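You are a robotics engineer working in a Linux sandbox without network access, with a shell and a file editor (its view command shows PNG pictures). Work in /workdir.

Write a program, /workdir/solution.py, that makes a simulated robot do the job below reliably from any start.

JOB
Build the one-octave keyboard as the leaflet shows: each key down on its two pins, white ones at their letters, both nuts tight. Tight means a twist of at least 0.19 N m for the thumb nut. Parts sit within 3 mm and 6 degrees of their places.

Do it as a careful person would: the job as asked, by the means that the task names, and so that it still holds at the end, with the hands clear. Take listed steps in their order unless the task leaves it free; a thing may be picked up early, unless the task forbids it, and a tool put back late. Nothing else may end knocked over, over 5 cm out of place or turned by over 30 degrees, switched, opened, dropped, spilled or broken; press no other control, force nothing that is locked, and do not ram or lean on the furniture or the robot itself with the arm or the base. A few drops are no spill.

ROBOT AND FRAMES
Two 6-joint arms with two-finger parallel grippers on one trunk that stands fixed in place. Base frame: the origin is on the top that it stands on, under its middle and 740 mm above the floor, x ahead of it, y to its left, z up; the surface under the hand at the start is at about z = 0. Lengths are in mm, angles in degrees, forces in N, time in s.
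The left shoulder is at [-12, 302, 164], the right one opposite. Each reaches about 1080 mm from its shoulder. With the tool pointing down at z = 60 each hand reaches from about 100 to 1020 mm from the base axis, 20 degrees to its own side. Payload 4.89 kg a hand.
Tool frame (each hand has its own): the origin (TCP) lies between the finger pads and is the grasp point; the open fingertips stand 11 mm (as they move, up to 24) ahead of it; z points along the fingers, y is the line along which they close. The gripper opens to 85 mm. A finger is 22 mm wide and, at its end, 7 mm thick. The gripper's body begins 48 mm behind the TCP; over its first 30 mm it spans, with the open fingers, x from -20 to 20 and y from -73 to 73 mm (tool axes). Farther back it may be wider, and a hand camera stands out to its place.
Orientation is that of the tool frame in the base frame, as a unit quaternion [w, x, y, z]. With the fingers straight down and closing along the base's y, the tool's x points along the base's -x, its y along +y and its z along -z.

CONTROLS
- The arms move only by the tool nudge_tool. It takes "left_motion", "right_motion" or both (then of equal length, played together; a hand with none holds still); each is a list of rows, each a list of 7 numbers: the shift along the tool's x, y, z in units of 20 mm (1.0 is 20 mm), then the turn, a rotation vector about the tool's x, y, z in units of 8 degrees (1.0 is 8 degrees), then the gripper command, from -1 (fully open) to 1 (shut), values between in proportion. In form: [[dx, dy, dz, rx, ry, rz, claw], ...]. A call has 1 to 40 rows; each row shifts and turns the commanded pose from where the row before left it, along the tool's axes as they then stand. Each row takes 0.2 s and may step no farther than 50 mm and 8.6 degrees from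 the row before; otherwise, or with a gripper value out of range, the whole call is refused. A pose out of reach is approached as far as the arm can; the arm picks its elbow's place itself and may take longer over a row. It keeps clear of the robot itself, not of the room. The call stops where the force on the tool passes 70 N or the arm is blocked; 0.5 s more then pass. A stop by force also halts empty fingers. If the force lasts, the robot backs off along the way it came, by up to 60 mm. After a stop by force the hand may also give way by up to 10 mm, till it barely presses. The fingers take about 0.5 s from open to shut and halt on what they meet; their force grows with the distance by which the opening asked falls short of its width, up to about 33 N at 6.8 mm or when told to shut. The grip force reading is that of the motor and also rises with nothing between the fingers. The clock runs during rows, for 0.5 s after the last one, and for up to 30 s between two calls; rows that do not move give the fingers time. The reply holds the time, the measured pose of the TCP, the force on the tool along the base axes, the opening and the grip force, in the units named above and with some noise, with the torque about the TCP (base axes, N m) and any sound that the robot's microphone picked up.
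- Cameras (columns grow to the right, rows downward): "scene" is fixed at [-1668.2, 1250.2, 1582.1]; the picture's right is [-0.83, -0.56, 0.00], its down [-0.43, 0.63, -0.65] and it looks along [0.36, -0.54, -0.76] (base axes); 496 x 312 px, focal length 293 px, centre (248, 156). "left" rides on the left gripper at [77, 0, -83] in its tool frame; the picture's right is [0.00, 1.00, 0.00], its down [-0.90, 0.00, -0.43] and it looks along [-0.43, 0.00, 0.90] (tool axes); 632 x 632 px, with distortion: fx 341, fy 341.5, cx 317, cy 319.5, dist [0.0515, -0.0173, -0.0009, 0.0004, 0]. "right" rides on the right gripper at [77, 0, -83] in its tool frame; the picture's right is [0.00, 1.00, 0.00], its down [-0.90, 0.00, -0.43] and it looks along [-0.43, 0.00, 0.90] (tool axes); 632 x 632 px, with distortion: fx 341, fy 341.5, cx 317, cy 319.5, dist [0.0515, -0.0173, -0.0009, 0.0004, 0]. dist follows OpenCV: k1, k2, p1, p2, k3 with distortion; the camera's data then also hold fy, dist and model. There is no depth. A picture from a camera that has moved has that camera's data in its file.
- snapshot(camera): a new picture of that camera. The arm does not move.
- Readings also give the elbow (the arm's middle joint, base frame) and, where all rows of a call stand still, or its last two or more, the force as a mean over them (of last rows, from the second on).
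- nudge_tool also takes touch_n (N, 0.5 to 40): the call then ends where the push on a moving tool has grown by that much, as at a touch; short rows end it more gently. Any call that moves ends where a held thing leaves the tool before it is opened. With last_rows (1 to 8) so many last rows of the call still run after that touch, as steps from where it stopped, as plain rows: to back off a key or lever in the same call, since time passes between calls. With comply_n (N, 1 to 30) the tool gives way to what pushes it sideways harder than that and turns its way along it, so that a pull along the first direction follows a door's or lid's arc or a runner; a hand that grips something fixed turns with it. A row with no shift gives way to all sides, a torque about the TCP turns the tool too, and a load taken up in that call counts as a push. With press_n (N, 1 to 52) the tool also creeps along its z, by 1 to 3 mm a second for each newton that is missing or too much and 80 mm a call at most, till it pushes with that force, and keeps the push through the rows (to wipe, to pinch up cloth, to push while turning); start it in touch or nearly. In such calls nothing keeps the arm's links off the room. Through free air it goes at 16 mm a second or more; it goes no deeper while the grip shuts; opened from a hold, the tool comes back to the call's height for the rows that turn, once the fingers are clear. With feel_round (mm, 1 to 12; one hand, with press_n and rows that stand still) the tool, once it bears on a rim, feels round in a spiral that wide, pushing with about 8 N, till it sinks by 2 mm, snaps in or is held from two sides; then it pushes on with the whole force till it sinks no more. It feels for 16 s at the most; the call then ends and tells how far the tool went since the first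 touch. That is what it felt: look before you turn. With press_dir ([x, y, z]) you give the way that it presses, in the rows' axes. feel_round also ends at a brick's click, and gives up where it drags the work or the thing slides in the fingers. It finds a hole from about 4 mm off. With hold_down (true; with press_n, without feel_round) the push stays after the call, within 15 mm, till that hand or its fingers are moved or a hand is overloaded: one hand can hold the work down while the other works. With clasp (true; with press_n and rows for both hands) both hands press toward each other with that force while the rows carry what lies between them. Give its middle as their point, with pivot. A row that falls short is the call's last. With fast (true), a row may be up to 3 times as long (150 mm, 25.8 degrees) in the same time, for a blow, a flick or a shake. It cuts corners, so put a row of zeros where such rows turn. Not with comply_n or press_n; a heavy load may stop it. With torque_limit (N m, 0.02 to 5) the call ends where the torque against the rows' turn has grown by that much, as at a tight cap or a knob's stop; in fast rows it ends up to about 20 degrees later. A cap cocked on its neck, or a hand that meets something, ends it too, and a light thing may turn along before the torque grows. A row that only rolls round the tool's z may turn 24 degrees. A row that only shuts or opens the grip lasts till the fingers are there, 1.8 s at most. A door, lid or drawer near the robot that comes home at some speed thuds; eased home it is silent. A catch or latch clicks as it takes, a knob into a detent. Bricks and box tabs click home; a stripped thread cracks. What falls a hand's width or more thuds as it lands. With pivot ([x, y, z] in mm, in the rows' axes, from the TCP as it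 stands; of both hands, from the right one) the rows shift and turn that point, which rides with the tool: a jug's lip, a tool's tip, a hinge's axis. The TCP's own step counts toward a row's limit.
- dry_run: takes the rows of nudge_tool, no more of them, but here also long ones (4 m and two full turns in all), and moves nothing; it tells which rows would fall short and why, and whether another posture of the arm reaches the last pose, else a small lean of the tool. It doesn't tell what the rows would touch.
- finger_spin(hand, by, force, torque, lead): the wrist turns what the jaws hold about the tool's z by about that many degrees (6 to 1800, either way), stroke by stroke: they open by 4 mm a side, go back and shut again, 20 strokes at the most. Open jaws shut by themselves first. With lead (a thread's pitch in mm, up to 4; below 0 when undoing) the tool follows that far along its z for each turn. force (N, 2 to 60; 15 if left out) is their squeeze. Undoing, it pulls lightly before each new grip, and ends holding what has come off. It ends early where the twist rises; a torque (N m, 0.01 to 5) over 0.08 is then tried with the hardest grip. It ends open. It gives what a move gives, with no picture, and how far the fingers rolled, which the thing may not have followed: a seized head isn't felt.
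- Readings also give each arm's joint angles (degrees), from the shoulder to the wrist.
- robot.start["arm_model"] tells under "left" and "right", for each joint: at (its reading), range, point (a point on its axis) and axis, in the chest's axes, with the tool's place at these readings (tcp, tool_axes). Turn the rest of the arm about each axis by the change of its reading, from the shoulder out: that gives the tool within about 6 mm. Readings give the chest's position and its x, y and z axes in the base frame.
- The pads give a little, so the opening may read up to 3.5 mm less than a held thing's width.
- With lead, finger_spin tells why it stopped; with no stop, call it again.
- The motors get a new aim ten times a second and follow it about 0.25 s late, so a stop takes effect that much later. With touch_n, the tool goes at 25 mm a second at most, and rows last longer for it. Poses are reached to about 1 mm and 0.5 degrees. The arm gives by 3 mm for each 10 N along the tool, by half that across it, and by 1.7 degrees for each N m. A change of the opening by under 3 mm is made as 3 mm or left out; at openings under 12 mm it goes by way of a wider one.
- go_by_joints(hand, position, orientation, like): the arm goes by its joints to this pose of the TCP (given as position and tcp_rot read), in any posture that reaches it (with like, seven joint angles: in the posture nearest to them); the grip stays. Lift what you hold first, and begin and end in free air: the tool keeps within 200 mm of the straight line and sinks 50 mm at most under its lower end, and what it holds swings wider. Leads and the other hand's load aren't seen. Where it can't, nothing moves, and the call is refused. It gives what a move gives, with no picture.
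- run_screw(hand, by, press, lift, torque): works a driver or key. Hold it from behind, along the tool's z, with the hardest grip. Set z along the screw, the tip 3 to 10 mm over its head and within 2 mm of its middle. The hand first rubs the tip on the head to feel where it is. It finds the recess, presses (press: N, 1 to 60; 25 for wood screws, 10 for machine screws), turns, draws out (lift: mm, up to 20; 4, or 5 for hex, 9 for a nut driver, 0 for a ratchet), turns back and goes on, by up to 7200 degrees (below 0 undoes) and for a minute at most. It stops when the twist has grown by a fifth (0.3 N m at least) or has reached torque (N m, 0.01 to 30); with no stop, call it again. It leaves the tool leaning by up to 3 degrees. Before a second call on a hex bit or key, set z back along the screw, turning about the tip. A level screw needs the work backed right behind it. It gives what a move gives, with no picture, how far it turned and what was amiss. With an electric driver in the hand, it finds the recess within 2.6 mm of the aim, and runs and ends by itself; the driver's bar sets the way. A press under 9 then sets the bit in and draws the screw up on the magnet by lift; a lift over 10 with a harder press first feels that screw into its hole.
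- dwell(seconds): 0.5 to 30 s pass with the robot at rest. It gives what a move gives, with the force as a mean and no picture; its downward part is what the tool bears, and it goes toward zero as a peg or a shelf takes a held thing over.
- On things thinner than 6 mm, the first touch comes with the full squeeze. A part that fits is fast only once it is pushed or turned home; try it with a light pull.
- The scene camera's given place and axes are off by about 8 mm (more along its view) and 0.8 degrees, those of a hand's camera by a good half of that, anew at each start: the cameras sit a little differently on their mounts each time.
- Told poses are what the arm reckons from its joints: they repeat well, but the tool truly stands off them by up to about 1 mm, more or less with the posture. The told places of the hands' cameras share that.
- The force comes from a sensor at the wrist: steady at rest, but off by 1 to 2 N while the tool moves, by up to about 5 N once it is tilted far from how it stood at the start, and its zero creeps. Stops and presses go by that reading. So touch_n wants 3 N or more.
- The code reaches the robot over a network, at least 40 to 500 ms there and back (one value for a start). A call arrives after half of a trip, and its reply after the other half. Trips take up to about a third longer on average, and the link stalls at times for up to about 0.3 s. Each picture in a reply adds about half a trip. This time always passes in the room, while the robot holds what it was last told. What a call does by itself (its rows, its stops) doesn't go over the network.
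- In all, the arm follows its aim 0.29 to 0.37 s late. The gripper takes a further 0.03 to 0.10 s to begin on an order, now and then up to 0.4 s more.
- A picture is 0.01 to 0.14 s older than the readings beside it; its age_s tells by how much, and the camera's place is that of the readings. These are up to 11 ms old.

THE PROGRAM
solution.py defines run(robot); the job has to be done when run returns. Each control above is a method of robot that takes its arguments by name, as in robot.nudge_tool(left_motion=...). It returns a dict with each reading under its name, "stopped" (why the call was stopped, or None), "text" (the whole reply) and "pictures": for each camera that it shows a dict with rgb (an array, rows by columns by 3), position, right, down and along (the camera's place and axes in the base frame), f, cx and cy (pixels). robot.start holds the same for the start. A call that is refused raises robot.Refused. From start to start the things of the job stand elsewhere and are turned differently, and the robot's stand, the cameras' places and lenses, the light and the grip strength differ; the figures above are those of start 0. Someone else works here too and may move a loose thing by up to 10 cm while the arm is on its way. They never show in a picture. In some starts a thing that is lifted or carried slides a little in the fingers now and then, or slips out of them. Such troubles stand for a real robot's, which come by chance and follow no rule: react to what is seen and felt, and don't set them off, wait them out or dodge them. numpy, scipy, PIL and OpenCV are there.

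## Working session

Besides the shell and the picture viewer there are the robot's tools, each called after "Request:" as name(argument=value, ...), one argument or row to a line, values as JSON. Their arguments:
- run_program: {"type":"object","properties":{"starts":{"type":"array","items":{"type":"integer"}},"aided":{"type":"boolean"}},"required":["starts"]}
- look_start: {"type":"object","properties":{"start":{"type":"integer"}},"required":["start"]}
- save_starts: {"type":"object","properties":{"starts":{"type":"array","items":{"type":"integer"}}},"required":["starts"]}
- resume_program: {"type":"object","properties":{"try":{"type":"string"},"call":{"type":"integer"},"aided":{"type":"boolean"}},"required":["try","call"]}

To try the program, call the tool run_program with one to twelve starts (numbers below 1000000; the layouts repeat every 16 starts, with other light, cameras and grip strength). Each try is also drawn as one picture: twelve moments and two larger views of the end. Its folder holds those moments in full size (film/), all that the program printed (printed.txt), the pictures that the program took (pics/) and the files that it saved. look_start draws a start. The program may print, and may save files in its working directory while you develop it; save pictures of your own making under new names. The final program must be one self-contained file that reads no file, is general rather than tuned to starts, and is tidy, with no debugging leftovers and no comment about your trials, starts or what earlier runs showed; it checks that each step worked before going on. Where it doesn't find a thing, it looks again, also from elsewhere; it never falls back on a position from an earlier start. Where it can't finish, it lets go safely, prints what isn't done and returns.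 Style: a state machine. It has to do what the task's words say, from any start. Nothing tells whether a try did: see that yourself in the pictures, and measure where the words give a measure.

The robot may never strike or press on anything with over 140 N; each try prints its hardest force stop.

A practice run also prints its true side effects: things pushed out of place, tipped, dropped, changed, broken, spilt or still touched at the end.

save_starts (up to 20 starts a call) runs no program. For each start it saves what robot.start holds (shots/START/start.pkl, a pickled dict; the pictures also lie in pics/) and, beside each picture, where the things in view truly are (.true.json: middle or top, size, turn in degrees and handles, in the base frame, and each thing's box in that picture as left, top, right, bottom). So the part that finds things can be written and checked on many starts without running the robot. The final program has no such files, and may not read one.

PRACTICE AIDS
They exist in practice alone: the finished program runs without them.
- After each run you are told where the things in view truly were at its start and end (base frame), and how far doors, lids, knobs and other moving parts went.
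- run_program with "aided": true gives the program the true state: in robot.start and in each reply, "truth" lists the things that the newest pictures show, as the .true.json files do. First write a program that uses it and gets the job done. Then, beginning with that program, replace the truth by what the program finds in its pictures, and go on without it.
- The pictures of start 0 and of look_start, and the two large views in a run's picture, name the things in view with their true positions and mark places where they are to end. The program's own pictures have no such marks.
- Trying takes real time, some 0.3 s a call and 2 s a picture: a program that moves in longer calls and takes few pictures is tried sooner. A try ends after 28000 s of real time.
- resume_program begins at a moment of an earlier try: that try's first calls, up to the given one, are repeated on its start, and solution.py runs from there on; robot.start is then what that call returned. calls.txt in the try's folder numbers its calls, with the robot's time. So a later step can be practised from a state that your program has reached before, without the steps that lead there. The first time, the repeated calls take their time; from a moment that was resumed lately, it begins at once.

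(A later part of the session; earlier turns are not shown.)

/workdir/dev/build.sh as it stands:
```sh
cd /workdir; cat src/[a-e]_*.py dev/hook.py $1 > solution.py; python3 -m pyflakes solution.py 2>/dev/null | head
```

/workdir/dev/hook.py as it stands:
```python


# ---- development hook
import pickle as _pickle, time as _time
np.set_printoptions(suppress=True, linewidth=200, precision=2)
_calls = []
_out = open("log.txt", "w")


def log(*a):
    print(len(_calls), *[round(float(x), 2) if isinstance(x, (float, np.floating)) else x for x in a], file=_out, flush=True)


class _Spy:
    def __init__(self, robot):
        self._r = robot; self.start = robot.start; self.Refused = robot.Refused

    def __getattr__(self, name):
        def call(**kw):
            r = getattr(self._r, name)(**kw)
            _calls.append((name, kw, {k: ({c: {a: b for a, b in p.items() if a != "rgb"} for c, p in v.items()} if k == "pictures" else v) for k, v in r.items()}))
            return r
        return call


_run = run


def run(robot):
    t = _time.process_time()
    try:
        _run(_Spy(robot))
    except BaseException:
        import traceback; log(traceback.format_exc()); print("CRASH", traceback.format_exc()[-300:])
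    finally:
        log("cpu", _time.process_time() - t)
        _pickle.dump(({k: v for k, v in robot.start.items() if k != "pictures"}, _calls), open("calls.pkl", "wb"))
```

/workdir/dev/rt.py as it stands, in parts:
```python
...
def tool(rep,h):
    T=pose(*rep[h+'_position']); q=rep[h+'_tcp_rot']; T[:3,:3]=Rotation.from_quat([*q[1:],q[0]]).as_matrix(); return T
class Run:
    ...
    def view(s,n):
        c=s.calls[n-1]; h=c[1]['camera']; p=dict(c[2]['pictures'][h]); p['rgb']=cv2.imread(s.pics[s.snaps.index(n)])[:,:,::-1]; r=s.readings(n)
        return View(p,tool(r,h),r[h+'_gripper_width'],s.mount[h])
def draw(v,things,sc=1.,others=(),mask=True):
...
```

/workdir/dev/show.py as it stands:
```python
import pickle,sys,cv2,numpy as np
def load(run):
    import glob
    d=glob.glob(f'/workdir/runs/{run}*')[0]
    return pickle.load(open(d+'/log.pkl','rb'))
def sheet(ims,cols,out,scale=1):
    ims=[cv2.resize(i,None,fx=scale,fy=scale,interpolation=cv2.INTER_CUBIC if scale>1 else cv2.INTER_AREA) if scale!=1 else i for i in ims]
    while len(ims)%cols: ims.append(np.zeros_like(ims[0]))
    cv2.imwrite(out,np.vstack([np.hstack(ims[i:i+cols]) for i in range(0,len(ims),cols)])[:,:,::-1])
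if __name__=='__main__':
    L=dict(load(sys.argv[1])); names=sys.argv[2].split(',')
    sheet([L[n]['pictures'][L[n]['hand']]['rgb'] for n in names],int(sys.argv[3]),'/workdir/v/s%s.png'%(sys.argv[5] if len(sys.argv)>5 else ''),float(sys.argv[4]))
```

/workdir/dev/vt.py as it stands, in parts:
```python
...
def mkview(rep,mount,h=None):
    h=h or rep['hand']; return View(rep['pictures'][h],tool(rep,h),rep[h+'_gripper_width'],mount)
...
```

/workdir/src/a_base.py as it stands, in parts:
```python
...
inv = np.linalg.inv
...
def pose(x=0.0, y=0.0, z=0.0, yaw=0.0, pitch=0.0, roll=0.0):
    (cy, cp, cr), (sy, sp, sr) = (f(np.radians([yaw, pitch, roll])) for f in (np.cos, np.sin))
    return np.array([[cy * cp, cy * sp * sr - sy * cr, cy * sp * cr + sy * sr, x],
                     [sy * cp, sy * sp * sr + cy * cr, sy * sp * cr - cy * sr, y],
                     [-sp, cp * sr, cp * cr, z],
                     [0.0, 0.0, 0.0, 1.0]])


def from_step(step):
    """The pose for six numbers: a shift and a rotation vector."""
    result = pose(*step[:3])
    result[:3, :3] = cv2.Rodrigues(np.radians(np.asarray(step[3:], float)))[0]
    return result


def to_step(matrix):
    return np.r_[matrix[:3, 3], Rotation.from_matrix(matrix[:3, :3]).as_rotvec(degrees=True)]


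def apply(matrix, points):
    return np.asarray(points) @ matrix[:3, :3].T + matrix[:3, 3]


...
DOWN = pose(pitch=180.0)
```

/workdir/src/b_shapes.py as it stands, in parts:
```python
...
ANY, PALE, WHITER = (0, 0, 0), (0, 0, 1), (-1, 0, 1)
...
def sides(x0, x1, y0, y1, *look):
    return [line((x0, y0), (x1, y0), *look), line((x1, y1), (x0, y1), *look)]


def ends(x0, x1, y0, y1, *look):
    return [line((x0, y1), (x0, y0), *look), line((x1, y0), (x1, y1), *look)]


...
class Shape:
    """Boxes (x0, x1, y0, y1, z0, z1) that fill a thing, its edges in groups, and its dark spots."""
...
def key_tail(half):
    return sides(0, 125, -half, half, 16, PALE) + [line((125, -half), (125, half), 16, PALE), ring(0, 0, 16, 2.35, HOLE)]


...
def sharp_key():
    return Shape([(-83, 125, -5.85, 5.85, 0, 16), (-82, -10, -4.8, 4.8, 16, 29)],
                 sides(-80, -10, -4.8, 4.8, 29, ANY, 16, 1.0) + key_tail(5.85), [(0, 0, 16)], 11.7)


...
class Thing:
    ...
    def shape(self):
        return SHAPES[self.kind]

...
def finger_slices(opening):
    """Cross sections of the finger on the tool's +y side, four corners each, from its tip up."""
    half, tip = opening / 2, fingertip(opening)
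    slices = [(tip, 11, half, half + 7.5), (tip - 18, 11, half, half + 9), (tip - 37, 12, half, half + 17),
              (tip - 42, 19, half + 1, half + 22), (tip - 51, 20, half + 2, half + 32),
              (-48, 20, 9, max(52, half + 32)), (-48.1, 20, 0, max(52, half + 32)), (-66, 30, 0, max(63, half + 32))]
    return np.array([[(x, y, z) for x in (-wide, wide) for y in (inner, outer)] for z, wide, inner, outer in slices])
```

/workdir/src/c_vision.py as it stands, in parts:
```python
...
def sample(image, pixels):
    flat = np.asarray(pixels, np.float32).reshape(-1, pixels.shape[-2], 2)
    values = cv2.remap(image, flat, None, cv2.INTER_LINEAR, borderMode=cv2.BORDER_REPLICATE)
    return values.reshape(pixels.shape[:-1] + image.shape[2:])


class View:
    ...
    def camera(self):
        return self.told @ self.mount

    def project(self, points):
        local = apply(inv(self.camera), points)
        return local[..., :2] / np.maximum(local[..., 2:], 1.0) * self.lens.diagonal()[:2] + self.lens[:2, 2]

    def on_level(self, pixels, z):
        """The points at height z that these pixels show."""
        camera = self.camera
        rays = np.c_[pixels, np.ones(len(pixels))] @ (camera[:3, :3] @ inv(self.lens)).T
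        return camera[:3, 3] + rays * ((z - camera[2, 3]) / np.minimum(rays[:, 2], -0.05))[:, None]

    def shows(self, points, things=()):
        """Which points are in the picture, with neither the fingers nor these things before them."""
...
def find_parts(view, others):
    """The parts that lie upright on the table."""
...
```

View /workdir/v/s1.png

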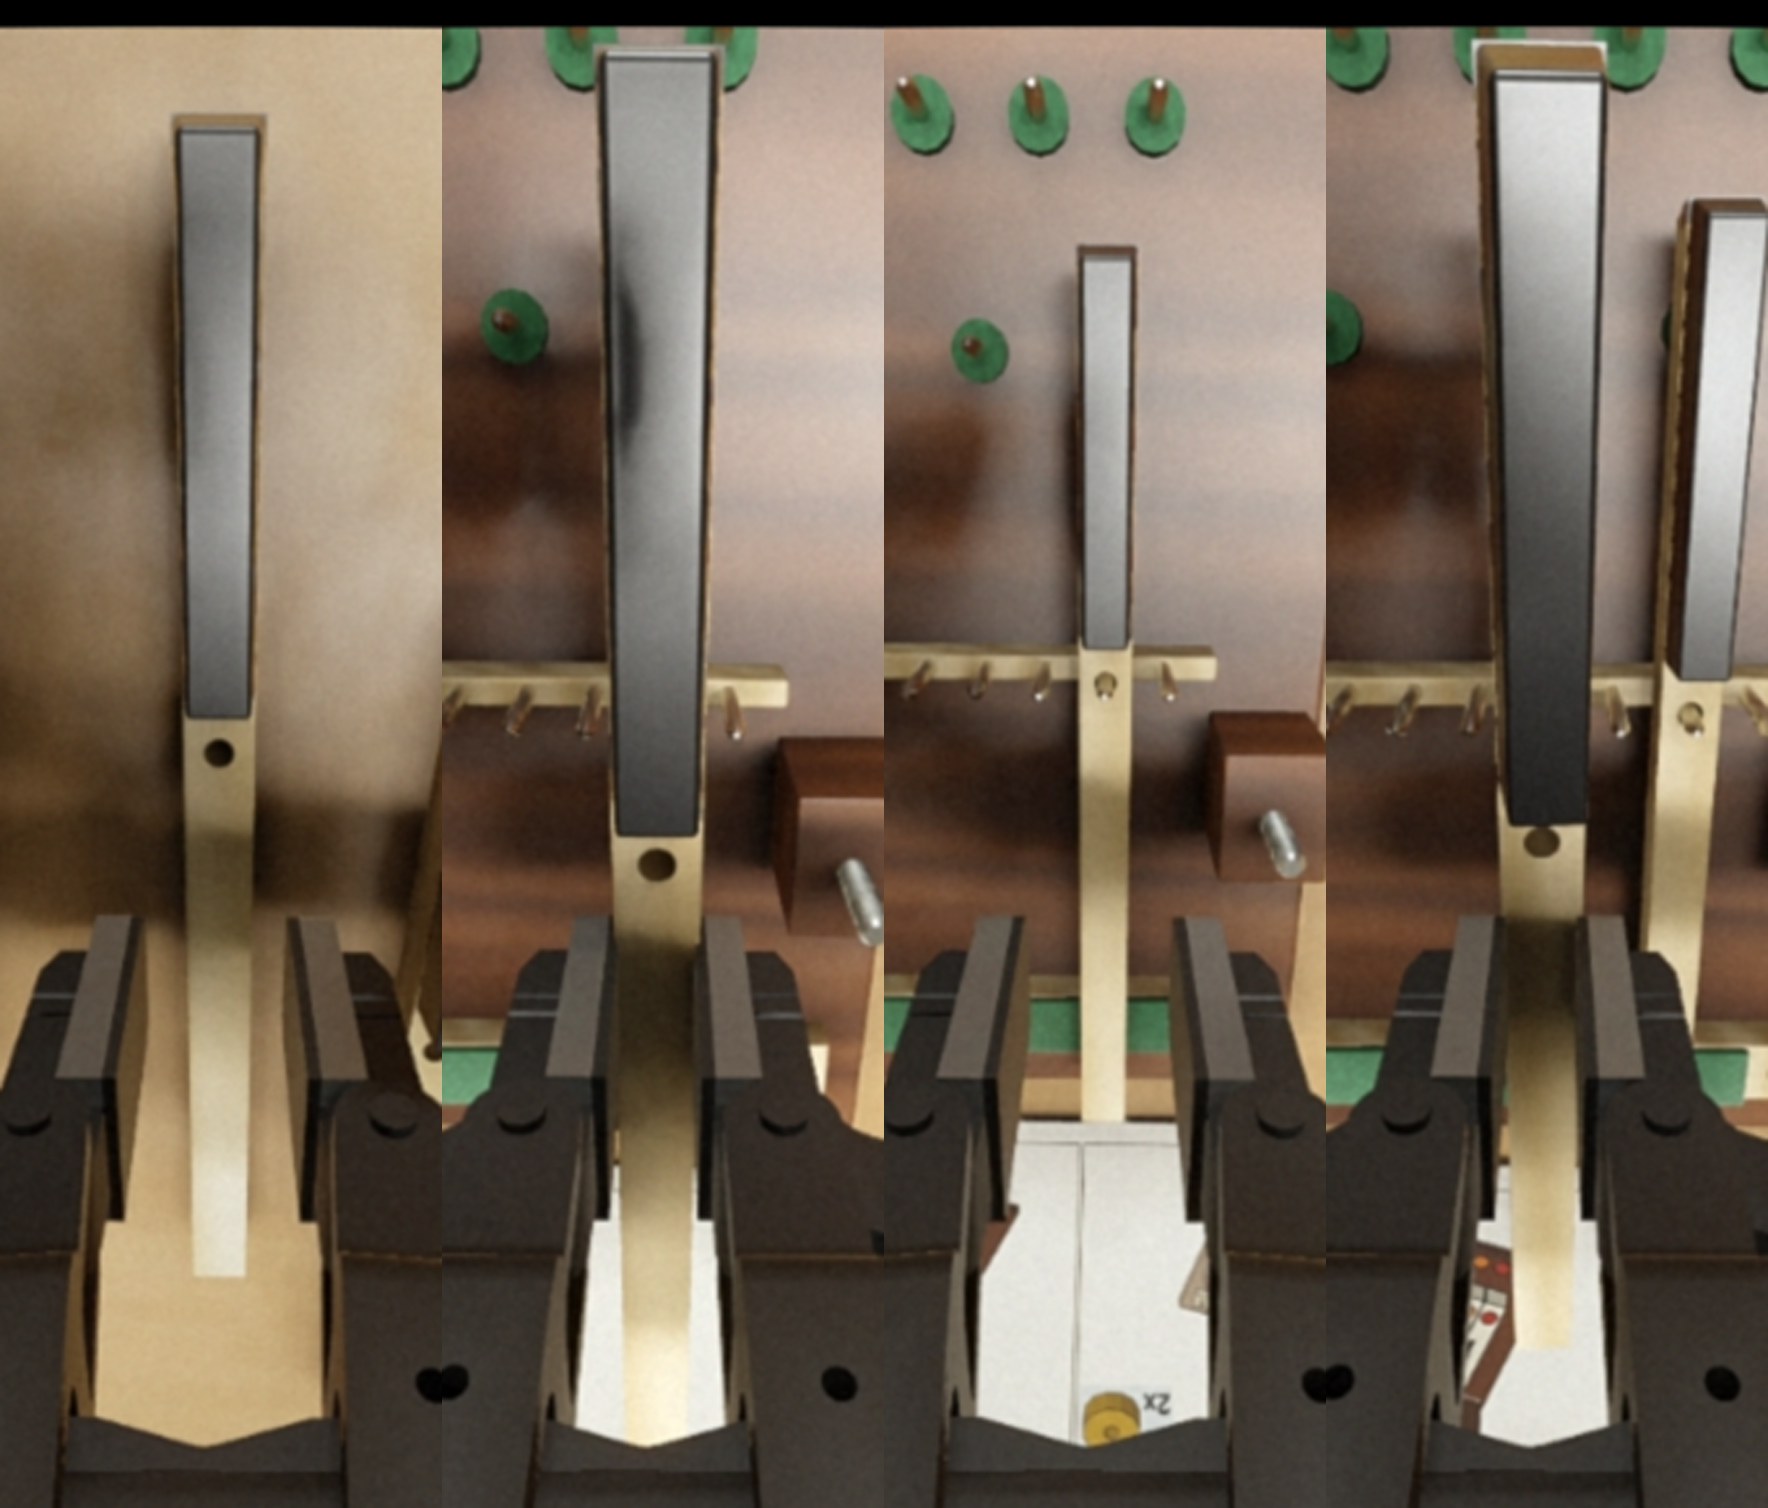

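```bash
cd /workdir/dev && cat > t7.py <<'E'
from rt import *
from scipy.optimize import least_squares
r=Run('011')
# hand-read pixels of the 2.6x crops: (x,y) in sheet
def px(n,x,y): return np.array([[(x-442*n+.5)/2.6-.5+230,(y+.5)/2.6-.5]])
v=r.view(48)
for name,x,y,z in (('capfront L',180,128,29),('capfront R',254,128,29),('caprear L',189,717,29),('caprear R',250,717,29),('hole',219,753,16),('tail L',193,1276,16),('tail R',246,1276,16),('front L',172,114,16),('front R',266,114,16)):
    print(name,v.on_level(px(0,x,y),z))
v=r.view(53); z0=v.tool[2,3]-29.5
for name,x,y,z in (('capfront L',603,55,29),('capfront R',713,55,29),('caprear L',617,835,29),('caprear R',698,835,29),('hole',656,865,16),('front L',594,44,16),('front R',724,44,16)):
    print(name,v.on_level(px(1,x,y),z+z0))
v=r.view(61); z0=30
for name,x,y,z in (('capfront L',1083,258,29),('capfront R',1131,258,29),('caprear L',1085,648,29),('caprear R',1126,648,29),('hole',1105,685,16),('front L',1078,245,16),('front R',1137,245,16)):
    print(name,v.on_level(px(2,x,y),z+z0))
v=r.view(69)
P=np.array([(-76,0,29),(-10,0,29),(0,0,16),(125,0,16)]); U=np.vstack([px(3,1549,72),px(3,1547,825),px(3,1542,842),px(3,1543,1348)])
g=pose(22,0,29.5)@DOWN
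for cf in (-76,-78,-80):
  P[0,0]=cf
  s=least_squares(lambda p:(v.project(apply(v.tool@inv(g)@pose(22,0,10)@pose(p[0],0,p[1],0,p[2])@pose(-22,0,-10),P))-U)[:,1],[0,0,0]); print(cf,s.x,s.fun)
E
python3 t7.py
```

```text
capfront L [[207.1  -35.33  29.  ]]
capfront R [[206.13 -27.22  29.  ]]
caprear L [[274.63 -27.52  29.  ]]
caprear R [[273.58 -18.8   29.  ]]
hole [[284.56 -22.15  16.  ]]
tail L [[409.39 -13.57  16.  ]]
tail R [[407.95  -1.77  16.  ]]
front L [[203.1  -37.34  16.  ]]
front R [[201.75 -26.    16.  ]]
capfront L [[ 285.5  -134.91  122.9 ]]
capfront R [[ 285.18 -126.34  122.9 ]]
caprear L [[ 353.06 -133.09  122.9 ]]
caprear R [[ 352.75 -124.09  122.9 ]]
hole [[ 363.58 -128.58  109.9 ]]
front L [[ 281.22 -136.57  109.9 ]]
front R [[ 280.79 -125.    109.9 ]]
capfront L [[ 286.27 -134.67   59.  ]]
capfront R [[ 285.97 -126.3    59.  ]]
caprear L [[ 354.3  -132.69   59.  ]]
caprear R [[ 354.   -124.27   59.  ]]
hole [[ 365.23 -128.29   46.  ]]
front L [[ 282.2  -136.07   46.  ]]
front R [[ 281.8 -125.1   46. ]]
-76 [-2.49 -6.26  6.37] [ 0.03  0.72 -1.    0.17]
-78 [-1.01 -8.57  5.68] [ 0.02  0.52 -0.72  0.12]
-80 [  0.45 -10.86   4.98] [ 0.01  0.34 -0.46  0.08]
```

```bash
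cd /workdir/dev && cat > t8.py <<'E'
from rt import *
r=Run(sys.argv[1]); prev=r.start; cmd={}
for i,(name,kw,rep) in enumerate(r.calls,1):
    if name=='nudge_tool':
        h='left' if 'left_motion' in kw else 'right'; rows=kw[h+'_motion']
        D=np.eye(4)
        for row in rows: D=D@from_step(np.array(row[:6])*(20,20,20,8,8,8))
        m0=tool(prev,h); m1=tool(rep,h); c=cmd.get(h,m0)@D; cmd[h]=c
        print(i,h[0],len(rows),'vs meas-based',to_step(inv(m0@D)@m1),' vs cmd-based',to_step(inv(c)@m1), np.array(rep[h+'_joint angles']) if len(sys.argv)>2 else '')
    if 'left_position' in rep: prev=rep
print(r.calls[55][2]['text'])
E
python3 t8.py 011
```

```text
1 l 12 vs meas-based [ 0.2  -0.9   0.    0.23 -0.11  0.  ]  vs cmd-based [ 0.2  -0.9   0.    0.23 -0.11  0.  ] 
2 r 10 vs meas-based [0.2  0.7  0.1  0.34 0.   0.  ]  vs cmd-based [0.2  0.7  0.1  0.34 0.   0.  ] 
4 r 5 vs meas-based [ 0.33  0.41 -0.7  -0.23  0.    0.  ]  vs cmd-based [ 0.53  0.16 -0.08  0.11  0.    0.  ] 
6 r 9 vs meas-based [ 0.14 -0.44  0.5  -0.09 -0.07 -0.05]  vs cmd-based [ 0.18  0.11  0.38 -0.05  0.04 -0.05] 
8 r 9 vs meas-based [-0.47  0.61  0.9   0.23 -0.11  0.  ]  vs cmd-based [-0.24  0.54  1.38  0.25 -0.05 -0.05] 
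10 r 9 vs meas-based [-0.86 -0.24 -0.3  -0.16 -0.03  0.05]  vs cmd-based [-0.32  0.17  1.24 -0.12 -0.28 -0.  ] 
12 r 9 vs meas-based [-0.7  -0.08  0.2  -0.46  0.11  0.11]  vs cmd-based [-0.39  0.29  0.79 -0.24 -0.09  0.11] 
14 r 4 vs meas-based [ 0.1  -0.18 -1.6  -0.11  0.23  0.11]  vs cmd-based [ 0.08  0.11 -0.06 -0.35  0.14  0.23] 
16 r 6 vs meas-based [ 0.7   2.1   1.2   0.46  0.11 -0.34]  vs cmd-based [-0.14  0.7   0.62  0.11  0.25 -0.11] 
17 l 16 vs meas-based [-0.11 -0.77 -0.6  -0.11  0.    0.  ]  vs cmd-based [-0.31 -0.79 -0.07 -0.23  0.    0.  ] 
19 l 9 vs meas-based [-0.17 -0.37  0.1   0.16 -0.03  0.11]  vs cmd-based [ 0.46 -0.93  0.11  0.08 -0.24  0.11] 
21 l 9 vs meas-based [ 0.29  0.03  0.4   0.11  0.   -0.11]  vs cmd-based [-0.57 -0.74  0.2  -0.09 -0.16 -0.  ] 
23 l 9 vs meas-based [-0.1   0.08 -0.7   0.06 -0.32 -0.04]  vs cmd-based [-1.01  0.23 -0.29 -0.12 -0.29 -0.05] 
25 l 9 vs meas-based [-0.5  -0.38 -0.8   0.11  0.34 -0.  ]  vs cmd-based [-0.31 -0.63 -0.25  0.35  0.13 -0.05] 
27 l 5 vs meas-based [-0.1   0.02 -1.2   0.   -0.11  0.11]  vs cmd-based [-0.25 -0.62 -0.35  0.35  0.01  0.06] 
30 l 30 vs meas-based [ 0.87 -1.59  0.24  0.23  0.12  0.25]  vs cmd-based [ 0.94  0.53 -0.12 -0.12  0.09  0.31] 
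32 l 7 vs meas-based [ 0.01 -0.19 -0.31  0.23  0.12 -0.33]  vs cmd-based [ 1.    0.41 -0.43  0.11  0.21 -0.01] 
33 l 1 vs meas-based [-0.   0.   0.2 -0.   0.   0. ]  vs cmd-based [ 1.    0.41 -0.23  0.11  0.21 -0.01] 
34 l 2 vs meas-based [-0.19 -0.21  0.45 -0.    0.11 -0.  ]  vs cmd-based [ 0.47  0.37  0.23  0.1   0.32 -0.01] 
35 l 12 vs meas-based [-1.34 -0.72 -0.1   0.56 -0.07  0.27]  vs cmd-based [-1.64 -0.15 -0.29  0.25  0.04  0.25] 
37 l 2 vs meas-based [ 1.    0.15 -0.35 -0.18 -0.2  -0.11]  vs cmd-based [-0.6  -0.23 -0.66  0.07 -0.16  0.14] 
38 l 1 vs meas-based [-0.41  0.41 -0.06 -0.18 -0.2  -0.11]  vs cmd-based [-1.01  0.17 -0.73 -0.11 -0.37  0.03] 
39 l 1 vs meas-based [-0.51  0.4   0.14 -0.02  0.29  0.05]  vs cmd-based [-1.52  0.57 -0.6  -0.13 -0.08  0.08] 
40 l 1 vs meas-based [ 0.42 -0.77  0.34 -0.02  0.29  0.05]  vs cmd-based [-1.1  -0.2  -0.24 -0.16  0.21  0.13] 
41 l 9 vs meas-based [-0.5   0.   -0.17 -0.01 -0.2  -0.11]  vs cmd-based [-1.51 -0.13 -0.41 -0.17  0.01  0.02] 
42 l 1 vs meas-based [ 0.  -0.1  0.1  0.   0.   0. ]  vs cmd-based [-1.51 -0.23 -0.31 -0.17  0.01  0.02] 
43 l 2 vs meas-based [ 0.27  0.91  0.3  -0.08 -0.08  0.08]  vs cmd-based [-1.25  0.41 -0.01 -0.25 -0.07  0.1 ] 
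45 l 16 vs meas-based [-1.6   0.3  -0.2   0.11 -0.23  0.11]  vs cmd-based [-1.54 -0.43  0.74  0.18 -0.48  0.22] 
47 r 17 vs meas-based [-3.55 -0.65  1.08  0.25 -0.33  0.15]  vs cmd-based [-0.12 -0.03  1.29  0.21 -0.08 -0.08] 
49 r 6 vs meas-based [-0.14 -0.16 -0.4   0.11  0.12  0.35]  vs cmd-based [-0.32 -0.33  0.89  0.32  0.04  0.27] 
50 r 1 vs meas-based [-0.01  0.1  -0.   -0.23 -0.01 -0.11]  vs cmd-based [-0.33 -0.23  0.89  0.09  0.03  0.16] 
51 r 2 vs meas-based [0.29 0.13 0.01 0.   0.   0.  ]  vs cmd-based [-0.09  0.06  0.9   0.09  0.03  0.16] 
52 r 3 vs meas-based [-0.63 -0.62  0.11 -0.11 -0.12 -0.14]  vs cmd-based [-0.41 -0.76  0.85 -0.02 -0.1   0.02] 
54 r 1 vs meas-based [ 0.51  0.25 -0.25 -0.    0.14 -0.  ]  vs cmd-based [ 0.01 -0.51  0.58 -0.02  0.04  0.02] 
55 r 1 vs meas-based [-0.7   0.71 -0.39 -0.    0.14 -0.  ]  vs cmd-based [-0.69  0.2   0.19 -0.02  0.18  0.01] 
56 r 1 vs meas-based [ 0.52 -0.75  0.55  0.01 -0.43 -0.  ]  vs cmd-based [-0.17 -0.55  0.74 -0.01 -0.25  0.01] 
57 r 1 vs meas-based [ 0.2   0.64 -0.26 -0.    0.14 -0.  ]  vs cmd-based [ 0.03  0.08  0.47 -0.01 -0.11  0.  ] 
58 r 11 vs meas-based [-0.33 -0.18 -1.68  0.01 -0.55 -0.  ]  vs cmd-based [-0.35 -0.09 -1.21 -0.01 -0.66  0.  ] 
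59 r 1 vs meas-based [ 0.09  0.1   0.1  -0.    0.   -0.  ]  vs cmd-based [-0.26  0.01 -1.1  -0.01 -0.66  0.  ] 
60 r 2 vs meas-based [-0.62 -0.32  1.19 -0.01  0.34  0.11]  vs cmd-based [ 0.15 -0.31  0.1  -0.01 -0.32  0.11] 
63 r 9 vs meas-based [ 0.87 -0.36  0.68  0.23  0.57 -0.17]  vs cmd-based [ 0.16 -0.57  0.94  0.21  0.26 -0.06] 
65 r 7 vs meas-based [ 0.12 -0.2  -0.4  -0.34 -0.34 -0.17]  vs cmd-based [ 0.44 -0.9   0.54 -0.13 -0.09 -0.23] 
66 r 1 vs meas-based [-0.   0.  -0.1  0.   0.   0. ]  vs cmd-based [ 0.44 -0.9   0.44 -0.13 -0.09 -0.23] 
67 r 2 vs meas-based [-0.3   0.6   0.07  0.    0.    0.  ]  vs cmd-based [ 0.28 -0.52  0.51 -0.13 -0.09 -0.23] 
68 r 5 vs meas-based [ 1.09 -0.35 -0.09  0.23 -0.    0.36]  vs cmd-based [ 0.51 -0.73  0.86  0.1  -0.09  0.12] 
70 r 1 vs meas-based [ 0.44  0.2  -0.88 -0.28  0.23 -0.09]  vs cmd-based [ 0.9  -0.6  -0.04 -0.18  0.13  0.04] 
71 r 1 vs meas-based [ 0.13  0.59 -0.08  0.3   0.01 -0.09]  vs cmd-based [ 1.03 -0.01 -0.12  0.12  0.14 -0.05] 
72 r 1 vs meas-based [-0.15 -0.12  0.32 -0.28  0.23  0.03]  vs cmd-based [ 0.87 -0.13  0.2  -0.16  0.37 -0.03] 
73 r 1 vs meas-based [ 0.04  0.09  0.02  0.19 -0.23  0.14]  vs cmd-based [ 0.91 -0.04  0.21  0.02  0.14  0.11] 
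74 r 11 vs meas-based [  1.49   0.36 -22.58   0.19  -0.23   0.03]  vs cmd-based [  2.42   0.32 -22.37   0.21  -0.09   0.14] 
time: 100.8
left_position: [416.5, 426.2, 500.3]
left_tcp_rot: [0.0, 0.002, 1.0, 0.001]
left_force: [-0.1, -1.0, -0.5]
left_ft_torque: [0.15, -0.02, 0.01]
left_gripper_width: 26.9
left_gripper_force: 0.0
left_joint angles: [-23.0, -16.7, 0.0, 80.8, 64.2, 90.1, -23.2]
left_elbow: [-50.1, 365.9, 570.9]
right_position: [386.2, -128.5, 90.2]
right_tcp_rot: [-0.013, -0.015, 1.0, 0.0]
right_force: [-0.7, 0.0, -1.1]
right_ft_torque: [-0.02, -0.07, 0.0]
right_gripper_width: 11.6
right_gripper_force: 40.5
right_joint angles: [23.6, 3.1, 0.0, 127.3, 128.9, 89.4, 21.9]
right_elbow: [78.0, -403.8, 587.9]
right joints allow a turn about the tool's z of: [150.0, -190.0]
chest position: [0.0, 0.0, 163.8]
chest axes: [[1.0, 0.0, 0.0], [0.0, 1.0, 0.0], [0.0, 0.0, 1.0]]
```

```bash
cd /workdir && cat > dev/x1.py <<'E'


def run(robot):
    def go(rows):
        global C
        r = robot.nudge_tool(right_motion=[[*map(float, np.array(x) / (20, 20, 20, 8, 8, 8)), 0.5] for x in rows])
        for x in rows: C = C @ from_step(x)
        return tl(r)
    def tl(r):
        T = pose(*r["right_position"]); q = r["right_tcp_rot"]; T[:3, :3] = Rotation.from_quat([*q[1:], q[0]]).as_matrix(); return T
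    global C
    C = tl(robot.start)
    d = to_step(inv(C) @ pose(380, -200, 200) @ DOWN)
    go([d / 8] * 8)
    def t(name, rows): log(name, to_step(inv(C) @ np.eye(4)) [:0], to_step(inv(np.eye(4)) @ (lambda T: inv(C) @ T)(go(rows))))
    Z = [0] * 6
    for i in range(3): t("rest", [Z])
    for ax in (1, 0):
        for s in (1, -1):
            for i in range(6):
                x = [0] * 6; x[ax] = 0.25 * s; t(f"ax{ax} {s}", [x])
    for i in range(4):
        t("up", [[0, 0, -15, 0, 0, 0]]); t("down", [[0, 0, 15, 0, 0, 0]])
    for i in range(4):
        t("up2", [[3, 3, -15, 1, 1, 1]]); t("down2", [list(to_step(inv(from_step([3, 3, -15, 1, 1, 1]))))])
    for i in range(3):
        t("up", [[0, 0, -15, 0, 0, 0]]); t("slow", [[0, 0, 3, 0, 0, 0]] * 5)
    for i in range(3):
        t("up", [[0, 0, -15, 0, 0, 0]]); t("downwait", [[0, 0, 15, 0, 0, 0]] + [Z] * 5)
E
sh dev/build.sh dev/x1.py
```

```text
(no output)
```

Request:
run_program(
  starts=[3],
)

```text
start 3: the program crashed; ended at 0 s after 1 calls; force stops 0; side effects: none; picture: runs/012_start3/film.png
truly, at the start (base frame, mm): key frame middle [350.0, -190.0, 39.0], turned -88.0 degrees; note c key middle [330.0, -399.0, 9.0], turned -91.0 degrees; sharp key middle [304.0, -20.0, 15.0], turned -83.0 degrees; note d key middle [300.0, -595.0, 9.0], turned -90.0 degrees; sharp key middle [360.0, 27.0, 15.0], turned -87.0 degrees; note e key middle [322.0, -485.0, 9.0], turned -88.0 degrees; note f key middle [313.0, -344.0, 9.0], turned -90.0 degrees; sharp key middle [348.0, 57.0, 15.0], turned -90.0 degrees; note g key middle [345.0, -671.0, 9.0], turned -80.0 degrees; sharp key middle [366.0, 101.0, 15.0], turned -91.0 degrees; note a key middle [321.0, -438.0, 9.0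], turned -90.0 degrees; sharp key middle [350.0, 137.0, 15.0], turned -89.0 degrees; note b key middle [267.0, -542.0, 9.0], turned -89.0 degrees; felt rail middle [251.0, 190.0, 7.0], turned -177.0 degrees; stop rail middle [398.0, 266.0, 7.0], turned -177.0 degrees; keyboard leaflet middle [622.0, -197.0, 133.0], turned -89.0 degrees
truly, at the end (base frame, mm): key frame middle [350.0, -190.0, 39.0], turned -88.0 degrees; note c key middle [330.0, -399.0, 9.0], turned -91.0 degrees; sharp key middle [304.0, -20.0, 15.0], turned -83.0 degrees; note d key middle [300.0, -595.0, 9.0], turned -90.0 degrees; sharp key middle [360.0, 27.0, 15.0], turned -87.0 degrees; note e key middle [322.0, -485.0, 9.0], turned -88.0 degrees; note f key middle [313.0, -344.0, 9.0], turned -90.0 degrees; sharp key middle [348.0, 57.0, 15.0], turned -90.0 degrees; note g key middle [345.0, -671.0, 9.0], turned -80.0 degrees; sharp key middle [366.0, 101.0, 15.0], turned -91.0 degrees; note a key middle [321.0, -438.0, 9.0], turned -90.0 degrees; sharp key middle [350.0, 137.0, 15.0], turned -89.0 degrees; note b key middle [267.0, -542.0, 9.0], turned -89.0 degrees; felt rail middle [251.0, 190.0, 7.0], turned -177.0 degrees; stop rail middle [398.0, 266.0, 7.0], turned -177.0 degrees; keyboard leaflet middle [622.0, -197.0, 133.0], turned -89.0 degrees
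Traceback (most recent call last):
  File "solution.py", line 1063, in run
    go([d / 8] * 8)
    ~~^^^^^^^^^^^^^
  File "solution.py", line 1055, in go
    r = robot.nudge_tool(right_motion=[[*map(float, np.array(x) / (20, 20, 20, 8, 8, 8)), 0.5] for x in rows])
Refused: row 1 steps farther than a row can; nothing moved
```

```bash
cd /workdir && cat runs/012*/log.txt
```

```text
(no output)
```

```bash
cd /workdir && sed -i 's|go(\[d / 8\] \* 8)|go([d / 20] * 20)|' dev/x1.py && sh dev/build.sh dev/x1.py
```

```text
(no output)
```

Request:
run_program(
  starts=[3],
)

```text
start 3: the program ran to its end; ended at 64 s after 56 calls; force stops 0; side effects: none; picture: runs/013_start3/film.png
truly, at the start (base frame, mm): key frame middle [350.0, -190.0, 39.0], turned -88.0 degrees; note c key middle [330.0, -399.0, 9.0], turned -91.0 degrees; sharp key middle [304.0, -20.0, 15.0], turned -83.0 degrees; note d key middle [300.0, -595.0, 9.0], turned -90.0 degrees; sharp key middle [360.0, 27.0, 15.0], turned -87.0 degrees; note e key middle [322.0, -485.0, 9.0], turned -88.0 degrees; note f key middle [313.0, -344.0, 9.0], turned -90.0 degrees; sharp key middle [348.0, 57.0, 15.0], turned -90.0 degrees; note g key middle [345.0, -671.0, 9.0], turned -80.0 degrees; sharp key middle [366.0, 101.0, 15.0], turned -91.0 degrees; note a key middle [321.0, -438.0, 9.0], turned -90.0 degrees; sharp key middle [350.0, 137.0, 15.0], turned -89.0 degrees; note b key middle [267.0, -542.0, 9.0], turned -89.0 degrees; felt rail middle [251.0, 190.0, 7.0], turned -177.0 degrees; stop rail middle [398.0, 266.0, 7.0], turned -177.0 degrees; keyboard leaflet middle [622.0, -197.0, 133.0], turned -89.0 degrees
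truly, at the end (base frame, mm): key frame middle [350.0, -190.0, 39.0], turned -88.0 degrees; note c key middle [330.0, -399.0, 9.0], turned -91.0 degrees; sharp key middle [304.0, -20.0, 15.0], turned -83.0 degrees; sharp key middle [360.0, 27.0, 15.0], turned -87.0 degrees; note e key middle [322.0, -485.0, 9.0], turned -88.0 degrees; note f key middle [313.0, -344.0, 9.0], turned -90.0 degrees; sharp key middle [348.0, 57.0, 15.0], turned -90.0 degrees; note g key middle [345.0, -671.0, 9.0], turned -80.0 degrees; sharp key middle [366.0, 101.0, 15.0], turned -91.0 degrees; note a key middle [321.0, -438.0, 9.0], turned -90.0 degrees; sharp key middle [350.0, 137.0, 15.0], turned -89.0 degrees; felt rail middle [251.0, 190.0, 7.0], turned -177.0 degrees; stop rail middle [398.0, 266.0, 7.0], turned -177.0 degrees; keyboard leaflet middle [622.0, -197.0, 133.0], turned -89.0 degrees
```

```bash
cd /workdir && cat runs/013*/log.txt | cut -c3-
```

```text
rest [] [-0.8   0.53  0.55 -0.11 -0.11  0.  ]
rest [] [-0.8   0.53  0.55 -0.11 -0.11  0.  ]
rest [] [-0.8   0.53  0.55 -0.11 -0.11  0.  ]
ax1 1 [] [-0.8   0.28  0.55 -0.11 -0.11  0.  ]
ax1 1 [] [-0.8   0.03  0.55 -0.11 -0.11  0.  ]
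ax1 1 [] [-0.8  -0.22  0.55 -0.11 -0.11  0.  ]
ax1 1 [] [-1.    0.53  0.65 -0.11 -0.11  0.  ]
ax1 1 [] [-1.    0.18  0.65 -0.11 -0.11  0.  ]
ax1 1 [] [-1.   -0.07  0.65 -0.11 -0.11  0.  ]
ax1 -1 [] [-1.    0.18  0.65 -0.11 -0.11  0.  ]
ax1 -1 [] [-1.    0.43  0.65 -0.11 -0.11  0.  ]
ax1 -1 [] [-1.    0.68  0.65 -0.11 -0.11  0.  ]
ax1 -1 [] [-0.9   0.13  0.35 -0.11 -0.11  0.  ]
ax1 -1 [] [-0.9   0.48  0.35 -0.11 -0.11  0.  ]
ax1 -1 [] [-0.9   0.63  0.35 -0.11 -0.11  0.  ]
ax0 1 [] [-1.15  0.63  0.35 -0.11 -0.11  0.  ]
ax0 1 [] [-1.4   0.73  0.35 -0.11 -0.11  0.  ]
ax0 1 [] [-1.65  0.73  0.35 -0.11 -0.11  0.  ]
ax0 1 [] [-1.1   0.43  0.45 -0.11 -0.11  0.  ]
ax0 1 [] [-1.35  0.43  0.45 -0.11 -0.11  0.  ]
ax0 1 [] [-1.6   0.43  0.45 -0.11 -0.11  0.  ]
ax0 -1 [] [-1.35  0.43  0.45 -0.11 -0.11  0.  ]
ax0 -1 [] [-1.1   0.43  0.45 -0.11 -0.11  0.  ]
ax0 -1 [] [-0.85  0.43  0.45 -0.11 -0.11  0.  ]
ax0 -1 [] [-1.5   0.63  0.65 -0.11 -0.11  0.  ]
ax0 -1 [] [-1.25  0.63  0.65 -0.11 -0.11  0.  ]
ax0 -1 [] [-1.    0.63  0.65 -0.11 -0.11  0.  ]
up [] [-0.9   0.53  0.55 -0.11 -0.11  0.  ]
down [] [-0.8   0.63  0.45 -0.11 -0.11  0.  ]
up [] [-1.    0.63  0.45 -0.11 -0.11  0.  ]
down [] [-1.    0.63  0.35 -0.11 -0.11  0.  ]
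up [] [-0.7   0.53  0.05 -0.11 -0.23  0.  ]
down [] [-0.8   0.83  0.35 -0.11 -0.11  0.  ]
up [] [-0.8   0.63  0.35 -0.11 -0.23  0.  ]
down [] [-0.9   0.63 -0.05 -0.11 -0.11  0.  ]
up2 [] [-0.8   0.36  0.53  0.03  0.03  0.03]
down2 [] [-0.6   0.63 -0.45 -0.11  0.23 -0.11]
up2 [] [-1.1  -0.05  0.13  0.03  0.03  0.03]
down2 [] [-0.8   0.63  0.65 -0.23  0.11 -0.11]
up2 [] [-0.61  0.05  0.34 -0.08 -0.08  0.03]
down2 [] [-1.4   0.13 -0.15 -0.34  0.11 -0.11]
up2 [] [-0.51 -0.26  0.24 -0.08 -0.08  0.03]
down2 [] [-1.4   0.33  0.65 -0.23  0.11 -0.11]
up [] [-1.3   0.33 -0.05 -0.23  0.   -0.11]
slow [] [-1.    0.33 -0.05 -0.23  0.11 -0.11]
up [] [-1.3   0.33 -0.05 -0.23  0.   -0.11]
slow [] [-1.4   0.23  0.15 -0.23  0.11 -0.11]
up [] [-0.8   0.23  0.25 -0.23  0.   -0.11]
slow [] [-1.1   0.33  0.35 -0.23  0.11 -0.11]
up [] [-0.6   0.13  0.45 -0.23  0.   -0.11]
downwait [] [-0.7   0.43  0.25 -0.23  0.11 -0.11]
up [] [-0.6   0.13  0.05 -0.23  0.   -0.11]
downwait [] [-0.9   0.53  0.35 -0.23  0.11 -0.11]
up [] [-0.6   0.53 -0.05 -0.23  0.   -0.11]
downwait [] [-0.6   0.33  0.15 -0.23  0.11 -0.11]
```

```bash
cd /workdir/dev && cat vt.py t2.py; ls ../runs/006_start6/ ../runs/006_start6/pics | head -50; python3 rt.py 011 13,15,28 0.9
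```

```text
import sys,pickle,glob,time
sys.path.insert(0,'/workdir/dev')
from show import load,sheet
exec(''.join(open(f).read() for f in sorted(glob.glob('/workdir/src/[abc]_*.py'))))
np.set_printoptions(suppress=True,linewidth=200,precision=2)
def tool(rep,h):
    T=pose(*rep[h+'_position']); q=rep[h+'_tcp_rot']; T[:3,:3]=Rotation.from_quat([*q[1:],q[0]]).as_matrix(); return T
def mkview(rep,mount,h=None):
    h=h or rep['hand']; return View(rep['pictures'][h],tool(rep,h),rep[h+'_gripper_width'],mount)
def draw(v,things,sc=1.,others=()):
    im=v.rgb.astype(np.uint8).copy(); im[v.free<.5]=im[v.free<.5]*.7+(0,0,60)
    im=cv2.resize(im,None,fx=sc,fy=sc,interpolation=cv2.INTER_CUBIC)
    for t in things:
        m=Match(v,t,[o for o in others if o is not t],2.5)
        if len(m.points):
            for u,ok in zip((v.project(apply(t.pose,m.points))+.5)*sc-.5,m.found&(abs(m.offset)<1.3)): cv2.circle(im,tuple(int(x*16) for x in u),14,(0,255,255) if ok else (255,0,255),-1,cv2.LINE_AA,4)
        u=v.project(t.middle)*sc
        if abs(u).max()<3000: cv2.putText(im,t.kind,(int(u[0]),int(u[1])),0,.5,(0,0,255),2)
    return im
from vt import *
def tname(n): return n[5].upper() if n.startswith('note ') else {'sharp key':'sharp','thumb nut':'nut'}.get(n,n)
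ims=[]
for s in (0,1,2,3,5,6,7,9):
    L=dict(load(f'006_start{s}')); mount,F=pickle.load(open(f'cal{s}.pk','rb')); F=Thing('frame',F)
    T={}
    for r in L.values():
        for t in r['truth']: T[(t['name'],tuple(t['centre']))]=(tname(t['name']),np.array(t['centre'],float))
    for n in ('R0','R1','R2','K0','K1','L0','L1','L2'):
        v=mkview(L[n],mount if n[0]!='L' else np.eye(4)); t0=time.time(); P=find_parts(v,[F]); o=[]; got=set()
        for p in P:
            k,(kind,c)=min(T.items(),key=lambda kv:norm(kv[1][1][:2]-p.middle[:2])); e=norm(c[:2]-p.middle[:2]); got.add(k)
            bad=e>(40 if p.kind=='key' else 20) or not(kind==p.kind or p.kind=='key' and kind in [*NOTES,'sharp'])
            o.append(f"{p.kind[:2]}{p.q*10:.0f}"+(f"!!{kind}" if bad else ''))
        miss=[kind for k,(kind,c) in T.items() if k not in got and kind in SHAPES and v.shows((c+np.array([[-40,0,0],[40,0,0]])*(kind!='nut')),[F]).all()]
        print(s,n,' '.join(o),'MISS',miss,round(time.time()-t0,1))
        if f'{s}{n}' in sys.argv: ims.append(draw(v,P,others=[F]))
if ims: sheet(ims,3,'../v/s1.png')
../runs/006_start6/:
calls.txt
film
film.png
log.pkl
pics
printed.txt
solution.py

../runs/006_start6/pics:
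000_left.json
000_left.png
000_right.json
000_right.png
000_scene.json
000_scene.png
004_left.json
004_left.png
007_left.json
007_left.png
009_left.json
009_left.png
012_right.json
012_right.png
015_right.json
015_right.png
017_right.json
017_right.png
021_right.json
021_right.png
023_right.json
023_right.png
026_right.json
026_right.png
028_right.json
028_right.png
032_right.json
032_right.png
034_right.json
034_right.png
```

View /workdir/v/s1.png

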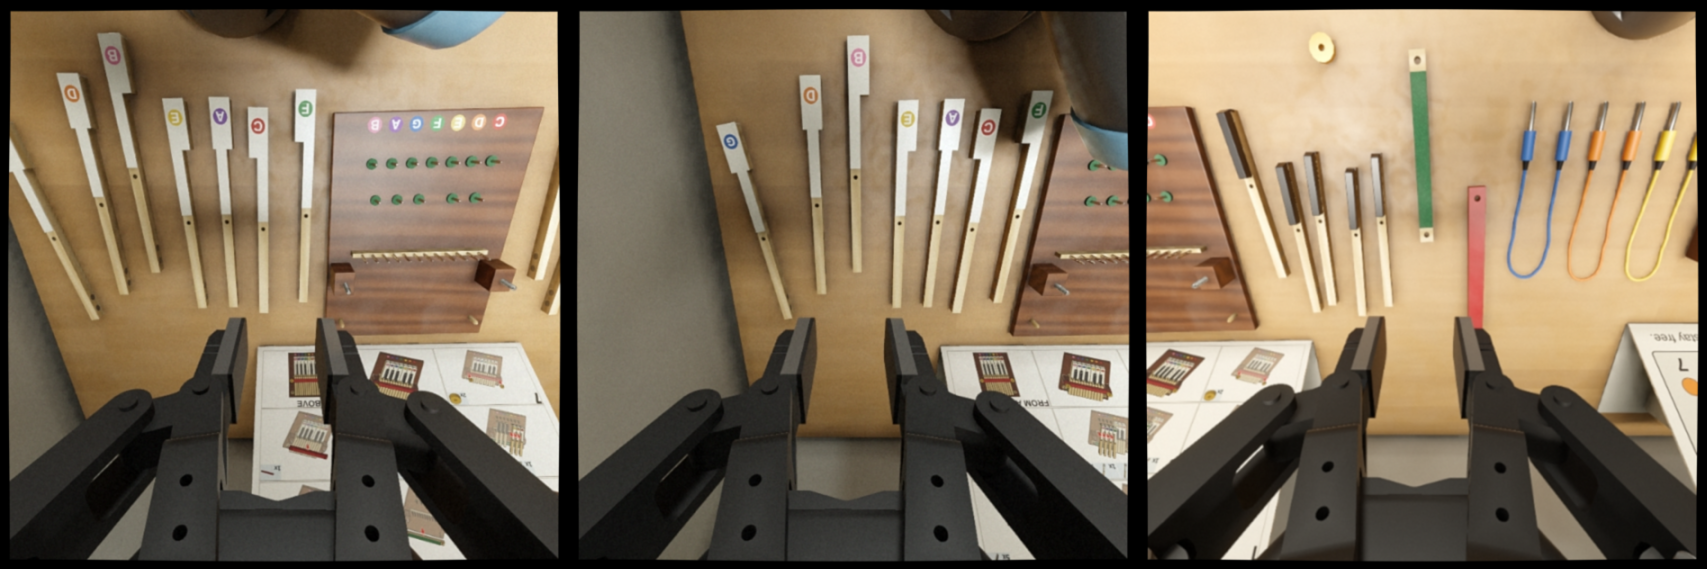

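```bash
cd /workdir/dev && cat > t9.py <<'E'
from vt import *
import rt
from scipy.ndimage import median_filter
def table_edge(view,side,known,things):
    x=view.camera[0,3]
    ys=side*np.arange(known-40,known+500,2.0)
    points=np.array([[(x+dx,y,0) for dx in range(-60,161,10)] for y in ys])
    seen=view.shows(points.reshape(-1,3),things).reshape(points.shape[:2])
    colour=sample(view.log,view.project(points))
    count=np.argmin(np.r_[seen.sum(1)>=6,False])
    if count<30: return known,None
    profile=median_filter([np.median(c[s],0) for c,s in zip(colour[:count],seen)],(21,1),mode='nearest')
    drop=(profile[:-8]-profile[8:])@(1,0,-1)
    return ys[:count],drop
for s in (0,1,2,3,5,6,7,9):
    L=dict(load(f'006_start{s}')); mount,F=pickle.load(open(f'cal{s}.pk','rb')); F=Thing('frame',F)
    for n in ('R0','R1','R2','K0','K1'):
        v=mkview(L[n],mount); ys,d=table_edge(v,-1,520,[F])
        if d is None: continue
        k=np.argmax(d); first=np.argmax(d>0.12)
        print(s,n,v.camera[:3,3].round(),'limit',ys[-1],'max drop',d[k].round(2),'at',ys[k+4],'first',ys[first+4] if d.max()>.12 else None,'other',np.delete(d,range(max(0,k-10),min(len(d),k+10))).max().round(2))
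r=rt.Run('011')
for n in (13,15):
    ys,d=table_edge(r.view(n),-1,520,[]); k=np.argmax(d); print(d[k],ys[k+4],ys[np.argmax(d>.12)+4])
E
python3 t9.py
```

```text
0 R0 [ 301. -407.  412.] limit -778.0 max drop 0.39 at -630.0 first -620.0 other 0.16
0 R1 [ 302. -247.  412.] limit -620.0 max drop 0.08 at -556.0 first None other 0.01
0 R2 [ 131. -168.  412.] limit -540.0 max drop 0.24 at -494.0 first -494.0 other -0.0
0 K0 [ 341. -408.  282.] limit -672.0 max drop 0.45 at -622.0 first -620.0 other 0.14
1 R0 [ 306. -623.  418.] limit -998.0 max drop 0.35 at -830.0 first -820.0 other 0.14
1 R1 [ 305. -246.  417.] limit -622.0 max drop 0.19 at -488.0 first -488.0 other 0.07
1 R2 [ 135. -167.  417.] limit -542.0 max drop 0.13 at -488.0 first -488.0 other 0.02
1 K0 [ 345. -624.  288.] limit -896.0 max drop 0.52 at -494.0 first -488.0 other 0.38
2 R0 [ 304. -619.  404.] limit -984.0 max drop 0.35 at -822.0 first -822.0 other 0.14
2 R1 [ 304. -250.  404.] limit -618.0 max drop 0.1 at -488.0 first None other 0.05
2 R2 [ 134. -171.  405.] limit -538.0 max drop 0.27 at -488.0 first -488.0 other 0.04
2 K0 [ 343. -619.  275.] limit -878.0 max drop 0.43 at -834.0 first -822.0 other 0.05
3 R0 [ 304. -519.  418.] limit -894.0 max drop 0.35 at -728.0 first -722.0 other 0.18
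3 R1 [ 304. -248.  418.] limit -624.0 max drop 0.08 at -594.0 first None other 0.06
3 R2 [ 134. -169.  418.] limit -544.0 max drop 0.1 at -490.0 first None other 0.0
3 K0 [ 344. -519.  288.] limit -790.0 max drop 0.39 at -724.0 first -722.0 other 0.18
5 R0 [ 302. -518.  416.] limit -884.0 max drop 0.33 at -726.0 first -722.0 other 0.15
5 R1 [ 302. -254.  416.] limit -624.0 max drop 0.07 at -546.0 first None other 0.05
5 R2 [ 132. -175.  416.] limit -544.0 max drop 0.04 at -494.0 first None other 0.01
5 K0 [ 342. -518.  287.] limit -784.0 max drop 0.38 at -724.0 first -722.0 other 0.13
6 R0 [ 306. -355.  416.] limit -734.0 max drop 0.41 at -580.0 first -570.0 other 0.2
6 R1 [ 306. -248.  416.] limit -626.0 max drop 0.43 at -584.0 first -570.0 other 0.07
6 R2 [ 167. -181.  414.] limit -566.0 max drop 0.05 at -510.0 first None other 0.04
6 K0 [ 346. -356.  287.] limit -628.0 max drop 0.44 at -584.0 first -572.0 other 0.14
0.45546865463256836 -724.0 -722.0
0.34911489486694336 -734.0 -722.0
```

```bash
cd /workdir && python3 - <<'E'
import re
p='src/b_shapes.py'; s=open(p).read()
s=s.replace('''    return Shape([(-83, 125, -5.85, 5.85, 0, 16), (-82, -10, -4.8, 4.8, 16, 29)],
                 sides(-80, -10, -4.8, 4.8, 29, ANY, 16, 1.0) + key_tail(5.85), [(0, 0, 16)], 11.7)''',
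'''    return Shape([(-83, 125, -5.85, 5.85, 0, 16), (-79, -11, -4.5, 4.5, 16, 29)],
                 sides(-79, -11, -4.5, 4.5, 29, ANY, 16, 1.3) + ends(-78.7, -10.7, -4.3, 4.3, 29, ANY) + key_tail(5.85),
                 [(0, 0, 16)], 11.7)''')
s=s.replace('''(-48, 20, 9, max(52, half + 32)), (-48.1, 20, 0, max(52, half + 32)), (-66, 30, 0, max(63, half + 32))]''',
'''(-48, 20, 9, max(52, half + 32)), (-48.1, 11, 0, max(52, half + 32)), (-66, 30, 0, max(63, half + 32))]''')
open(p,'w').write(s)
E
cd dev; cat > t7.py <<'E'
from rt import *
r=Run('011'); ims=[]
v=r.view(31); t=find_parts(v,[]); t=[p for p in t if p.kind=='felt rail'][0]; ims.append(draw(v,[t],2.4)); print(t.pose[:3,3])
v=r.view(36); g=pose(0,0,27.89)@DOWN; t=Thing('felt rail',v.tool@inv(g)); ims.append(draw(v,[t],2.4))
v=r.view(44); t=Thing('felt rail',r.frame['left']@pose(105,0,16,90)); ims.append(draw(v,[t],2.4))
v=r.view(53); g=pose(22,0,29.5)@DOWN; t=Thing('sharp',v.tool@inv(g)); ims.append(draw(v,[t],2.4))
sheet([i[:1400,560:960] for i in ims],4,'../v/s1.png')
E
python3 t7.py
```

```text
[250.02 190.52  -0.  ]
```

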